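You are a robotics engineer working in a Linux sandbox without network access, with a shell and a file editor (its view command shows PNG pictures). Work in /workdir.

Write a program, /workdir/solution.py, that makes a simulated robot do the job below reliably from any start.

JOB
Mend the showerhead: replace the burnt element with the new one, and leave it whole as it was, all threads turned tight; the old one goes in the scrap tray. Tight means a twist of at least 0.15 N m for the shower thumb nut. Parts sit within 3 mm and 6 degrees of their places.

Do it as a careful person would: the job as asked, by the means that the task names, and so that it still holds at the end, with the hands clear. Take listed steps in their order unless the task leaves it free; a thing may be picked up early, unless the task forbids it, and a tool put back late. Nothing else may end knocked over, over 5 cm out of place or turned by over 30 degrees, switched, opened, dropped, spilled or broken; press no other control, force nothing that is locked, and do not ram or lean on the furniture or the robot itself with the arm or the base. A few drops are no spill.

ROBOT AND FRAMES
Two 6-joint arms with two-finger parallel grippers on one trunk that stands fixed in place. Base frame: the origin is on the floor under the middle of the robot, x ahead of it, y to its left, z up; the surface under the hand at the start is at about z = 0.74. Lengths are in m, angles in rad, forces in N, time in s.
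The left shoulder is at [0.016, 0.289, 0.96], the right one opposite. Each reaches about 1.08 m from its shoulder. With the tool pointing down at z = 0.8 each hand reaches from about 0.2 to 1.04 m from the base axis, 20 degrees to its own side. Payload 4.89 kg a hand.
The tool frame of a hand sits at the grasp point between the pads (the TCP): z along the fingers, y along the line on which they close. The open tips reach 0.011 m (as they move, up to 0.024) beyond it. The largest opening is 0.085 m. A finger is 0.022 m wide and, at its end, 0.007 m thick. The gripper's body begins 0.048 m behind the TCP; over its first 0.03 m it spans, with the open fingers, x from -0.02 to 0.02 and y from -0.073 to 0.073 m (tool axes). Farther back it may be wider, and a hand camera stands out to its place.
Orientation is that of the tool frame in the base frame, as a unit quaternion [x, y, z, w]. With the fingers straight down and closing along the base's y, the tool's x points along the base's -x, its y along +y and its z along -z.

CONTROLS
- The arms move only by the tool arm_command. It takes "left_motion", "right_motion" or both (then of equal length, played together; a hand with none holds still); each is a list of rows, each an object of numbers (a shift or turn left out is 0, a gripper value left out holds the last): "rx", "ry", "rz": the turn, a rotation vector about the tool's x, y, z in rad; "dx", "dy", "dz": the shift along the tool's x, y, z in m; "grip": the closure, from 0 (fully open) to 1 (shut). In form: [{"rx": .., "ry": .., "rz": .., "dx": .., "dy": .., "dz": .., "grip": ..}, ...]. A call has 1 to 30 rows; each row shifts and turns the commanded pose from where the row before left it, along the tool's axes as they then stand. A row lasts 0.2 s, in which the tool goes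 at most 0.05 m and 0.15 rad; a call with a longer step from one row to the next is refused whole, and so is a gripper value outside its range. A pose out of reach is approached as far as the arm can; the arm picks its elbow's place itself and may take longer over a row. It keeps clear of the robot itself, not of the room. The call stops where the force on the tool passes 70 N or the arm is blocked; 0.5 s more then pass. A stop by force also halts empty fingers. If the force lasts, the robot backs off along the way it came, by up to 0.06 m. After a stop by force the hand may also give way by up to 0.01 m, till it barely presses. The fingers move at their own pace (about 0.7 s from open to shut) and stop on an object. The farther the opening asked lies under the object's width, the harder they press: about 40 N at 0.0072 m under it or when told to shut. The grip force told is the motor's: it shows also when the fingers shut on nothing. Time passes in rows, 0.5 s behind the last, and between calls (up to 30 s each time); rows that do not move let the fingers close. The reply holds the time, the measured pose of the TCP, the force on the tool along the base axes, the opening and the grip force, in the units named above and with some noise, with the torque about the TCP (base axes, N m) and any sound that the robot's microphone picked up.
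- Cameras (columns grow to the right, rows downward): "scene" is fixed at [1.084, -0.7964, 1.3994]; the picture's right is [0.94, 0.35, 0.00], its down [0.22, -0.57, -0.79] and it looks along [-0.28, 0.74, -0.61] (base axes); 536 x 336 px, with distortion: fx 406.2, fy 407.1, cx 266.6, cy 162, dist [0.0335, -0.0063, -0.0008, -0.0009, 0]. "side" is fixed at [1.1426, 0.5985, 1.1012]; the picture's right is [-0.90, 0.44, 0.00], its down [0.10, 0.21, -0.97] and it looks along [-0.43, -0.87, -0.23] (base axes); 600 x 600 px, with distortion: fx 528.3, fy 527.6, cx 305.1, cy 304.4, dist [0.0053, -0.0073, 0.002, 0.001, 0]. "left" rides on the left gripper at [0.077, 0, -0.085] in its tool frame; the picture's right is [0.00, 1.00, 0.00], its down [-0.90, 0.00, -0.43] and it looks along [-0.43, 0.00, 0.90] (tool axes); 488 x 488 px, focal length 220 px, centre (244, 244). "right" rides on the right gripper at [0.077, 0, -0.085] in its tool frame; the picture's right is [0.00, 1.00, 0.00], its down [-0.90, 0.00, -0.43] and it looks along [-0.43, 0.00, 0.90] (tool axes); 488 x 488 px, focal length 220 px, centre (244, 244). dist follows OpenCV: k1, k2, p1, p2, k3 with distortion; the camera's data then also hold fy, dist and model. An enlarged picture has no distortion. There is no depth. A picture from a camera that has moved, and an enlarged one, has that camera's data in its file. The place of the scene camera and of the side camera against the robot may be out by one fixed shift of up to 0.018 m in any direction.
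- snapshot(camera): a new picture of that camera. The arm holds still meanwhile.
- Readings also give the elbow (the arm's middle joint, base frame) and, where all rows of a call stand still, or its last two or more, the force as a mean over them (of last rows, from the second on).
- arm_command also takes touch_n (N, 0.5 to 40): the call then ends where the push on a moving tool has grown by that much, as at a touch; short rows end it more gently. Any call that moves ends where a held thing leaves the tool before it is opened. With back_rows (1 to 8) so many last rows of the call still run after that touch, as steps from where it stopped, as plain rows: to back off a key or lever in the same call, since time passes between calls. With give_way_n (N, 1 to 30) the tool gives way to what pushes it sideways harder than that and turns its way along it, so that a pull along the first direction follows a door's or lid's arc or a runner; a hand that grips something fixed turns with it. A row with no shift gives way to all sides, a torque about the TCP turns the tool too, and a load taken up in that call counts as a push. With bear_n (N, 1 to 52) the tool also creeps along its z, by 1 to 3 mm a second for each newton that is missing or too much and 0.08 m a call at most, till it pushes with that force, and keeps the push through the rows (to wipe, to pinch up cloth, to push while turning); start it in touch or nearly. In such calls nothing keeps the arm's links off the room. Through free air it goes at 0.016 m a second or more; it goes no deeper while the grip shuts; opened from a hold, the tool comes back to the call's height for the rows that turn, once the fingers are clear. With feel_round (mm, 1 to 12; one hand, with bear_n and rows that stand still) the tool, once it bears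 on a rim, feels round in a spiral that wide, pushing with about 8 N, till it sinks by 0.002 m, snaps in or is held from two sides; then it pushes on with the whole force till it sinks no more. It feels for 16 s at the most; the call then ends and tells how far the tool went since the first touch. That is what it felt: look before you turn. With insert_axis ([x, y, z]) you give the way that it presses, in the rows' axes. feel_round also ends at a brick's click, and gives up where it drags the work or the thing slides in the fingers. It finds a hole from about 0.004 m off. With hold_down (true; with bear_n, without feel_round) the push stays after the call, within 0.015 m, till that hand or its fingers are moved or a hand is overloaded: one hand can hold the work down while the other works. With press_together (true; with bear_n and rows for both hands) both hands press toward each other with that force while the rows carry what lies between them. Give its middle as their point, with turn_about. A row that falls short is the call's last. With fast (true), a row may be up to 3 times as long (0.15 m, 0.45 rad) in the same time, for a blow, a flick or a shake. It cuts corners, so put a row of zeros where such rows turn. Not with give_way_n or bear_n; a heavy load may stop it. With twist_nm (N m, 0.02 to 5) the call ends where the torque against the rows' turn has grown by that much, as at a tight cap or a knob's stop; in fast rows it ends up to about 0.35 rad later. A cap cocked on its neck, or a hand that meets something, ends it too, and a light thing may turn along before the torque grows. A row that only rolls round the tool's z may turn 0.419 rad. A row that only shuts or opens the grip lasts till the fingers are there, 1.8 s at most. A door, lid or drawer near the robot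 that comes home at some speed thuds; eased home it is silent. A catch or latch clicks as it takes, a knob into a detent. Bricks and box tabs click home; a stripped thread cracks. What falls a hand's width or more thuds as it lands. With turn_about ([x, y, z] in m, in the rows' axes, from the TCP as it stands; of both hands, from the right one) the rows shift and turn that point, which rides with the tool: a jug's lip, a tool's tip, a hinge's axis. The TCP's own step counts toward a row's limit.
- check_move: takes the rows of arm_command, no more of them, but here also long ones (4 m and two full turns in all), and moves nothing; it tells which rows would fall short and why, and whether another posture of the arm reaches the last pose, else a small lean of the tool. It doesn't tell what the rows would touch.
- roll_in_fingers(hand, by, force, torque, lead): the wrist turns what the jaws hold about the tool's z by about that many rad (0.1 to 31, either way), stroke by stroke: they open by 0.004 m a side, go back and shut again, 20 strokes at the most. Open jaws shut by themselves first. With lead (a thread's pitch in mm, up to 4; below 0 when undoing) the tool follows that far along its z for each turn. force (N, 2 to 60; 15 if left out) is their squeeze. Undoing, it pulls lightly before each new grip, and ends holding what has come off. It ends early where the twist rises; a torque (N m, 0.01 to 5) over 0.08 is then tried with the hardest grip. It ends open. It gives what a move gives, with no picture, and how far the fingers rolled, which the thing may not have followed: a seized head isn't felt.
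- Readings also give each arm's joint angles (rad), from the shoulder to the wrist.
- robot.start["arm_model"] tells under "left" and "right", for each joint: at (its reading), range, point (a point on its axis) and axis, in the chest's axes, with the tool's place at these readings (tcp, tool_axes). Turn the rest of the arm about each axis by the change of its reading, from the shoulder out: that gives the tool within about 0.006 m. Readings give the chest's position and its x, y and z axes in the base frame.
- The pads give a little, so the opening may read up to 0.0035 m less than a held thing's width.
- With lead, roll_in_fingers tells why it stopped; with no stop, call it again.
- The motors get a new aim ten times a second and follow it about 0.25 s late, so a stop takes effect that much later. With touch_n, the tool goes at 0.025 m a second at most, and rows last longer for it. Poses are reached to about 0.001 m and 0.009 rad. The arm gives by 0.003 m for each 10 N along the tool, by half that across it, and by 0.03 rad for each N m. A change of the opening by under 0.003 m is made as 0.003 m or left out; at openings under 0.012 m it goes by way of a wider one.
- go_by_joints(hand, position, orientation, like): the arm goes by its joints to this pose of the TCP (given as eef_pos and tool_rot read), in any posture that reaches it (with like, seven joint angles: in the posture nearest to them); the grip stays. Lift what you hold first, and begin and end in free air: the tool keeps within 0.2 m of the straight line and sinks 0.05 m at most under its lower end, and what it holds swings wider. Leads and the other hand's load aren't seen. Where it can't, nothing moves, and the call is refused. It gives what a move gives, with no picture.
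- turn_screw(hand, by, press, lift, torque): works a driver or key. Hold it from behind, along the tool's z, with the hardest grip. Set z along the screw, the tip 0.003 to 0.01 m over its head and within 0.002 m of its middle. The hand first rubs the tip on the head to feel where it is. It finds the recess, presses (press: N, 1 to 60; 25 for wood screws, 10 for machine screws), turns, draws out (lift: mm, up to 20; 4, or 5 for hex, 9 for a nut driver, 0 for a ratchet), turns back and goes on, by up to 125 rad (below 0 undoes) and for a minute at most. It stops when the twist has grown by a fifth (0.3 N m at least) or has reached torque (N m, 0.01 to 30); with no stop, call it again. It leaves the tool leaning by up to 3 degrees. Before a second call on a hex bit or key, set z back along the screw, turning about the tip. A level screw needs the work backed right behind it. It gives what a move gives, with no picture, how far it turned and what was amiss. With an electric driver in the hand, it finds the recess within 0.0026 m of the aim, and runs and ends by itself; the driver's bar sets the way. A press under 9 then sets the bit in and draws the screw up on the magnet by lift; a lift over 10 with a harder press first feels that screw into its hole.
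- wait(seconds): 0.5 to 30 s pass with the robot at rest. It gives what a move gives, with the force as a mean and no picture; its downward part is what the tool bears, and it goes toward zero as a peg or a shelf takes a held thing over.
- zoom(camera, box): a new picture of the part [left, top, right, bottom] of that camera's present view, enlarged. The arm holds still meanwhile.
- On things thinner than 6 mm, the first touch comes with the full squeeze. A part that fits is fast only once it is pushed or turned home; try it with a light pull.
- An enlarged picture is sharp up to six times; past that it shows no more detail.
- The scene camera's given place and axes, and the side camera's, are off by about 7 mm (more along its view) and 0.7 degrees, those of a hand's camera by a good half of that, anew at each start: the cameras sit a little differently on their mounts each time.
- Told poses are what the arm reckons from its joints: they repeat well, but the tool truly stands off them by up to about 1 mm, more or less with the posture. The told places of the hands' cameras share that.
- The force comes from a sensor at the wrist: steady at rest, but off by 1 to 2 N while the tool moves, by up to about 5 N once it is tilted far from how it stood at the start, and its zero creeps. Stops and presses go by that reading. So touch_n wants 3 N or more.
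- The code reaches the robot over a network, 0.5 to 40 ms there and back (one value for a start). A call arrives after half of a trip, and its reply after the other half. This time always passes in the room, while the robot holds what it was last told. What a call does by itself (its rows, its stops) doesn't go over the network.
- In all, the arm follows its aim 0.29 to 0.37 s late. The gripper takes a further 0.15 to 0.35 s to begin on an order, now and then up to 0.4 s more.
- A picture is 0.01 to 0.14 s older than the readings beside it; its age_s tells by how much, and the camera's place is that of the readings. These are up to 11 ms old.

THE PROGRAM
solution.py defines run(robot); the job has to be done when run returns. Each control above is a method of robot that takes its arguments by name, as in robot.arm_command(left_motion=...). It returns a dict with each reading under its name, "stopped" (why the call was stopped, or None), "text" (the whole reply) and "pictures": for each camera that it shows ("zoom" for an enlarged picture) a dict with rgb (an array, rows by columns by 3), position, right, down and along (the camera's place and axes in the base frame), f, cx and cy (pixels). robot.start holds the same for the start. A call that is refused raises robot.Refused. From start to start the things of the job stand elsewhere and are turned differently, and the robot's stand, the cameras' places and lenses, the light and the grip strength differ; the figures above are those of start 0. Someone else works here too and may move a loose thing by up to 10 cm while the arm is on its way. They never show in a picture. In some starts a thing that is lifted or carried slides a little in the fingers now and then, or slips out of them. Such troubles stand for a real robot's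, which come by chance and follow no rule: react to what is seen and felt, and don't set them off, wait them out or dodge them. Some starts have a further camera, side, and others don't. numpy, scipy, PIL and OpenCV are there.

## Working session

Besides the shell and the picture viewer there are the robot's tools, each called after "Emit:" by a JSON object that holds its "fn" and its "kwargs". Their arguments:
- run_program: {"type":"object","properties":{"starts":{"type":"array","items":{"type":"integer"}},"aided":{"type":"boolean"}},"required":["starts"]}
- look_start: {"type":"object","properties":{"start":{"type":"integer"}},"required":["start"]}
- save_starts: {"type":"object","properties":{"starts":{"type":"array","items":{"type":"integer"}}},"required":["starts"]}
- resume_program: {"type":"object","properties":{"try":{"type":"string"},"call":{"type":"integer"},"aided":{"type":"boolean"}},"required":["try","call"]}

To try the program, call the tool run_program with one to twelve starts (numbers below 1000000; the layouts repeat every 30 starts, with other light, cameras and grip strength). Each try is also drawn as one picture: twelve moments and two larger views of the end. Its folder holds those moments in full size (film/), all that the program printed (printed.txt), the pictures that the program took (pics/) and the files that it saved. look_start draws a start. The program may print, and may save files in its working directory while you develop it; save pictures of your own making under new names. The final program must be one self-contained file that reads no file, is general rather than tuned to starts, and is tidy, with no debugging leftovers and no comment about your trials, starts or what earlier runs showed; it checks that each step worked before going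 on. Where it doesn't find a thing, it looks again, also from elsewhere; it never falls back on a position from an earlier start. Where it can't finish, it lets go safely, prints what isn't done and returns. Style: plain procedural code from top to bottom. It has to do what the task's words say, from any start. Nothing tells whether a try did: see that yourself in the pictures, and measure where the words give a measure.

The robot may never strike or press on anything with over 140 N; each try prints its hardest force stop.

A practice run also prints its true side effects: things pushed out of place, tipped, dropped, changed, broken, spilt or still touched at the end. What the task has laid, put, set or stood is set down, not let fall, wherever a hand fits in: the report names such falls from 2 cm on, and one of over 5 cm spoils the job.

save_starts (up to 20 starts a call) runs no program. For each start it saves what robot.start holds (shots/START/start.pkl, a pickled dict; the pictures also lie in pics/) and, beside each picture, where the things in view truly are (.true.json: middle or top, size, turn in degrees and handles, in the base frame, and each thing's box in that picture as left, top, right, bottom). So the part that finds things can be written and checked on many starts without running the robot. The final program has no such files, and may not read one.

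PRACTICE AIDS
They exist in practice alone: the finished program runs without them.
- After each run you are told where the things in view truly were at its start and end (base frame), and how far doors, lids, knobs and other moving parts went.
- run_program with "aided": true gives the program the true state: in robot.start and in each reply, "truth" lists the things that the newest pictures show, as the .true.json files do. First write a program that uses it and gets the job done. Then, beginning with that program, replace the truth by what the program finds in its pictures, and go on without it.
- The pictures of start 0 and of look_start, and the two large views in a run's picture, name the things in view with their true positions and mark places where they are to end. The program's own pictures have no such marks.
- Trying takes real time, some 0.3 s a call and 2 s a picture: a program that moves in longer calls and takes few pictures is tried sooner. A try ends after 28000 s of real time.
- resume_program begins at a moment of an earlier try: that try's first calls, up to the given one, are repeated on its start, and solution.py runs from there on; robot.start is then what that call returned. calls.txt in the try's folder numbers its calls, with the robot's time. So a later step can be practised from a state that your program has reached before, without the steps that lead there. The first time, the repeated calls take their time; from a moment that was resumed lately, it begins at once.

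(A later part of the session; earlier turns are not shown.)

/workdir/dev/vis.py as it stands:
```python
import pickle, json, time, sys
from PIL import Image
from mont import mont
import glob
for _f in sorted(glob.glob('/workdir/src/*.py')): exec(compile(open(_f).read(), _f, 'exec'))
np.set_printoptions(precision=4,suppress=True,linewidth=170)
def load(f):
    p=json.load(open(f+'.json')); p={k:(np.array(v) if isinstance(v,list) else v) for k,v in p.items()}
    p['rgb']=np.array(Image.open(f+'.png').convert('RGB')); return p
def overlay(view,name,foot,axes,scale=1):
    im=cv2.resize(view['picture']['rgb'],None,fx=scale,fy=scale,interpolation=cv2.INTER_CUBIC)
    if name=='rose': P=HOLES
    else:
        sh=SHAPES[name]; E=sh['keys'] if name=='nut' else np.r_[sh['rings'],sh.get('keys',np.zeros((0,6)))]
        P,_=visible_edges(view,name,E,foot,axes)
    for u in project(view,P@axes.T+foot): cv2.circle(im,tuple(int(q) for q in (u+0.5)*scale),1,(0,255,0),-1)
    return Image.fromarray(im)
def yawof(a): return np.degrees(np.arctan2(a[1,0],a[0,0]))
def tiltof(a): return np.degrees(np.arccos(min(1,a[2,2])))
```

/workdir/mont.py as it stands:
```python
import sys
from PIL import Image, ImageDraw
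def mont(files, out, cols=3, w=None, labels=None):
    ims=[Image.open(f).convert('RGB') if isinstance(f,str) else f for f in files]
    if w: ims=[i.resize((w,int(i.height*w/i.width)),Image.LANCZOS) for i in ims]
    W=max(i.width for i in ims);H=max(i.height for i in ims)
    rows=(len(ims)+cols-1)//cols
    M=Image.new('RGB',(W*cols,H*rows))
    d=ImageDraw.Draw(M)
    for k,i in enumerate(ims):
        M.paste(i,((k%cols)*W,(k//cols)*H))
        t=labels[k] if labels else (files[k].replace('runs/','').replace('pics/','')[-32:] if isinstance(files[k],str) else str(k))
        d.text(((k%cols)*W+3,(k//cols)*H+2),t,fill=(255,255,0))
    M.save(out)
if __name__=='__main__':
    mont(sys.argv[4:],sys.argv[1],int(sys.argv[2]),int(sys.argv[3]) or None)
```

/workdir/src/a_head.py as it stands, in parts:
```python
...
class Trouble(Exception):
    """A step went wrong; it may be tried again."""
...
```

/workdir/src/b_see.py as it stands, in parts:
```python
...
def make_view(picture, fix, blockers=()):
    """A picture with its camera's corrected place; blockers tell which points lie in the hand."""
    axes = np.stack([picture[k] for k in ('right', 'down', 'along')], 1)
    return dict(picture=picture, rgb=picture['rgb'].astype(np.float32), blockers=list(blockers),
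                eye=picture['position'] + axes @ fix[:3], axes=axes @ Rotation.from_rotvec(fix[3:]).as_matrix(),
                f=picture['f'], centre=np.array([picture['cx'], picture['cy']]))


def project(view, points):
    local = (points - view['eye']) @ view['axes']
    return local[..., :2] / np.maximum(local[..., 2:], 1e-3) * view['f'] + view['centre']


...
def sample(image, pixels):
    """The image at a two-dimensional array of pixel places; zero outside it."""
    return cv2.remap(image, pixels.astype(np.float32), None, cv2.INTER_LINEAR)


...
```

View /workdir/m2.png

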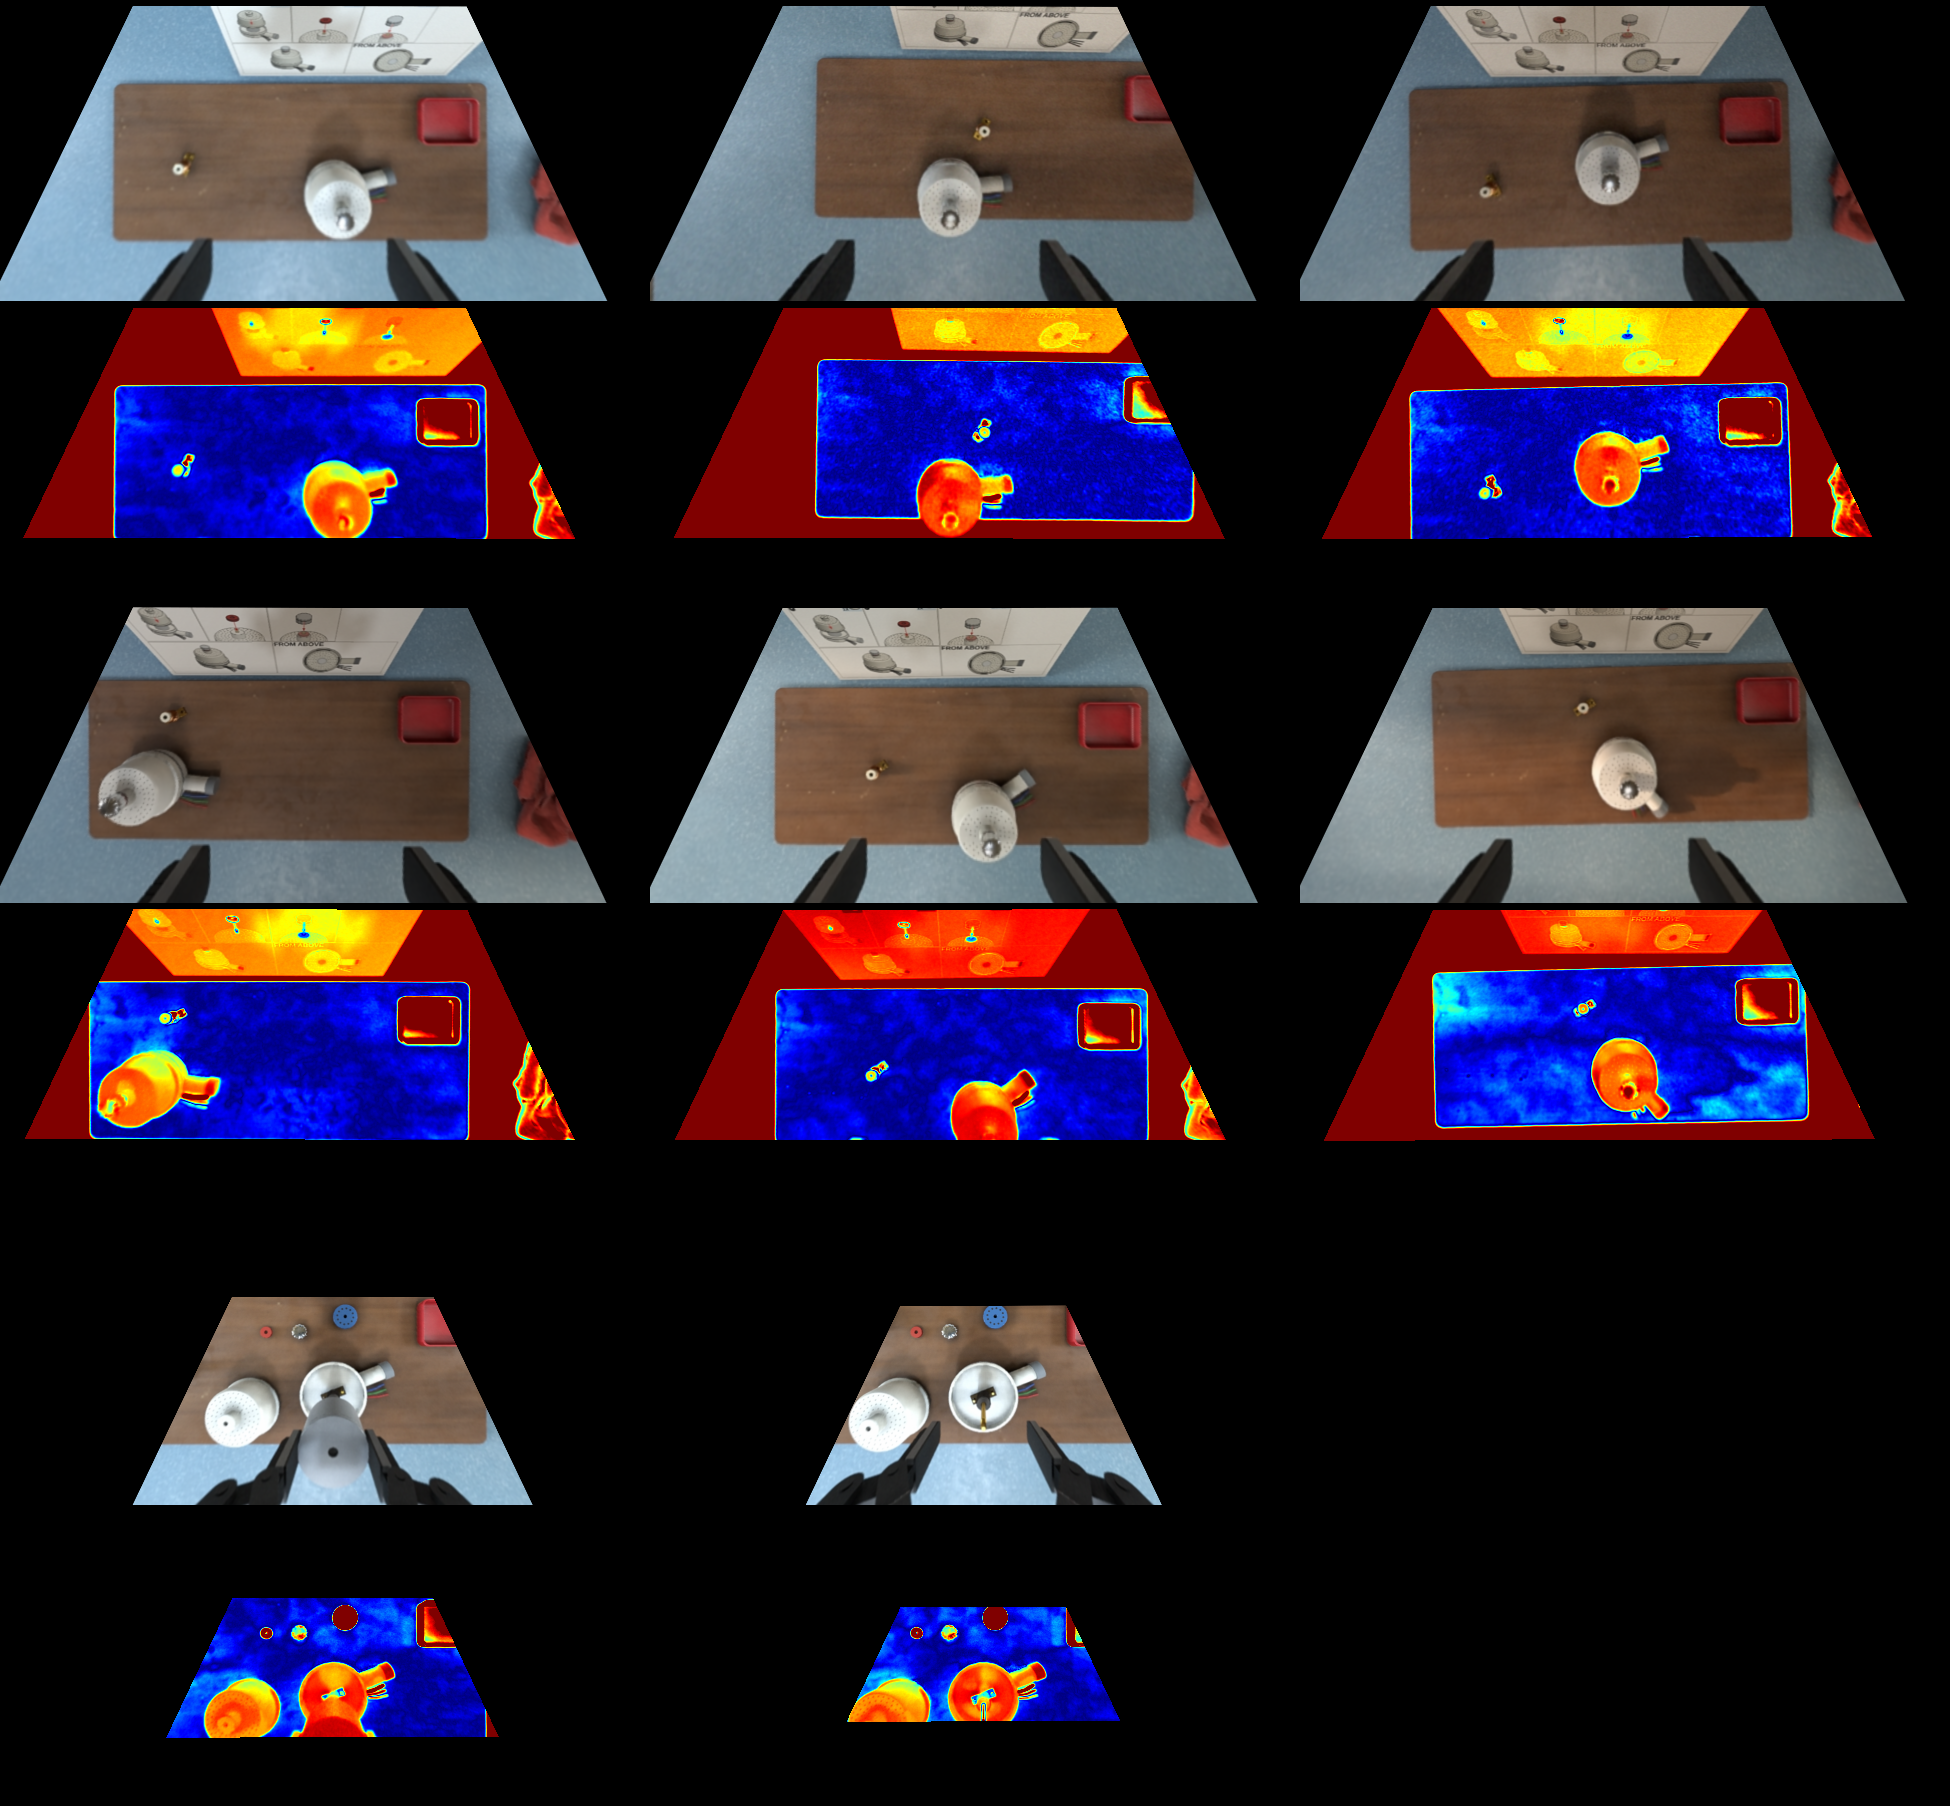

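```bash
cd /workdir && cat > src/c_top.py <<'E'


# ---------------------------------------------------------------- the board, seen from above

CELL = 0.002
GRID = np.stack(np.meshgrid(np.arange(0.5, 1.1, CELL), np.arange(-0.8, 0.5, CELL), indexing='ij'), -1)


def disc(radius):
    return cv2.getStructuringElement(cv2.MORPH_ELLIPSE, (2 * round(radius / CELL) + 1,) * 2)


def patches(mask, least):
    """The connected parts of a mask that cover at least that area, the largest first."""
    count, labels, boxes, _ = cv2.connectedComponentsWithStats(mask.astype(np.uint8), connectivity=4)
    order = sorted(range(1, count), key=lambda k: -boxes[k, 4])
    return [labels == k for k in order if boxes[k, 4] * CELL ** 2 >= least]


def top_view(view, level):
    """The picture laid onto a level: its colours, and what of it the fingers leave in sight."""
    pixels = project(view, np.dstack([GRID, np.full(GRID.shape[:2], level)]))
    shade = np.log(sample(cv2.GaussianBlur(view['rgb'], (0, 0), 0.7), pixels) + 12)
    return shade, ((pixels > 3) & (pixels < view['centre'] * [1.98, 1.15])).all(2)


def read_board(view, level):
    """Masks of the bare wood and of the things that lie on it."""
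    shade, seen = top_view(view, level)
    tint = shade - shade.mean(2, keepdims=True)
    wood = np.median(tint[seen & (tint[..., 0] - tint[..., 2] > 0.2)], 0)
    gx, gy = np.gradient(cv2.GaussianBlur(shade, (0, 0), 0.8), axis=(0, 1))
    edges = np.sqrt((gx ** 2 + gy ** 2).mean(2))
    plain = seen & (np.linalg.norm(tint - wood, axis=2) < 0.6 * np.linalg.norm(wood)) & (edges < 0.06)
    plain = cv2.morphologyEx(plain.astype(np.uint8), cv2.MORPH_OPEN, disc(0.004))
    pieces = patches(plain, 0.003)
    if not pieces:
        raise Trouble('the repair board is not in view')
    board = cv2.fillConvexPoly(0 * plain, cv2.convexHull(cv2.findNonZero(pieces[0].astype(np.uint8))), 1)
    things = cv2.morphologyEx(board & ~np.any(pieces, 0), cv2.MORPH_OPEN, disc(0.008))
    return (board > 0) & (things == 0), things > 0


def read_tray(view, level):
    """The middle of the red scrap tray, or None."""
    shade, seen = top_view(view, level + TRAY_RIM)
    red = seen & (shade[..., 0] - shade[..., 1] - 2 * np.maximum(shade[..., 1] - shade[..., 2], 0) > 0.3)
    for patch in patches(cv2.morphologyEx(red.astype(np.uint8), cv2.MORPH_CLOSE, disc(0.004)), 0.003):
        outline = cv2.convexHull(GRID[patch].astype(np.float32))
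        middle, size, _ = cv2.minAreaRect(outline)
        if np.abs(np.sort(size) - TRAY_SIZE).max() < 0.015 and cv2.contourArea(outline) > 0.88 * np.prod(size):
            return np.r_[middle, level]
    return None
E
cat > dev/t5.py <<'E'
from vis import *
ims=[];lab=[]
pics=[pickle.load(open(f'runs/011_start{s}/log.pkl','rb'))[0]['pic'] for s in (0,3,7,10,12,14)]+[load('runs/007_start0/pics/100_right'),load('runs/007_start0/pics/108_right')]
pics+=[pickle.load(open(f'shots/{s}/start.pkl','rb'))['pictures']['right'] for s in (1,2,4,5,6,8,9,11,13,15,16,17,18,19)]
for pic in pics:
    v=make_view(pic,np.zeros(6))
    shade,seen=top_view(v,0.748); bare,things=read_board(v,0.748); tr=read_tray(v,0.748)
    im=np.clip(np.exp(shade)-12,0,255).astype(np.uint8)
    for m,c in ((bare,(0,255,0)),(things,(255,0,255))):
        cv2.drawContours(im,cv2.findContours(m.astype(np.uint8),cv2.RETR_LIST,cv2.CHAIN_APPROX_NONE)[0],-1,c,1)
    if tr is not None: cv2.circle(im,(int((tr[1]+.8)/CELL),int((tr[0]-.5)/CELL)),4,(255,255,0),-1)
    ims.append(Image.fromarray(im[30:270,60:600])); lab.append('')
mont(ims,'m2.png',4,0,lab)
E
python3 dev/t5.py
```

```text
(no output)
```

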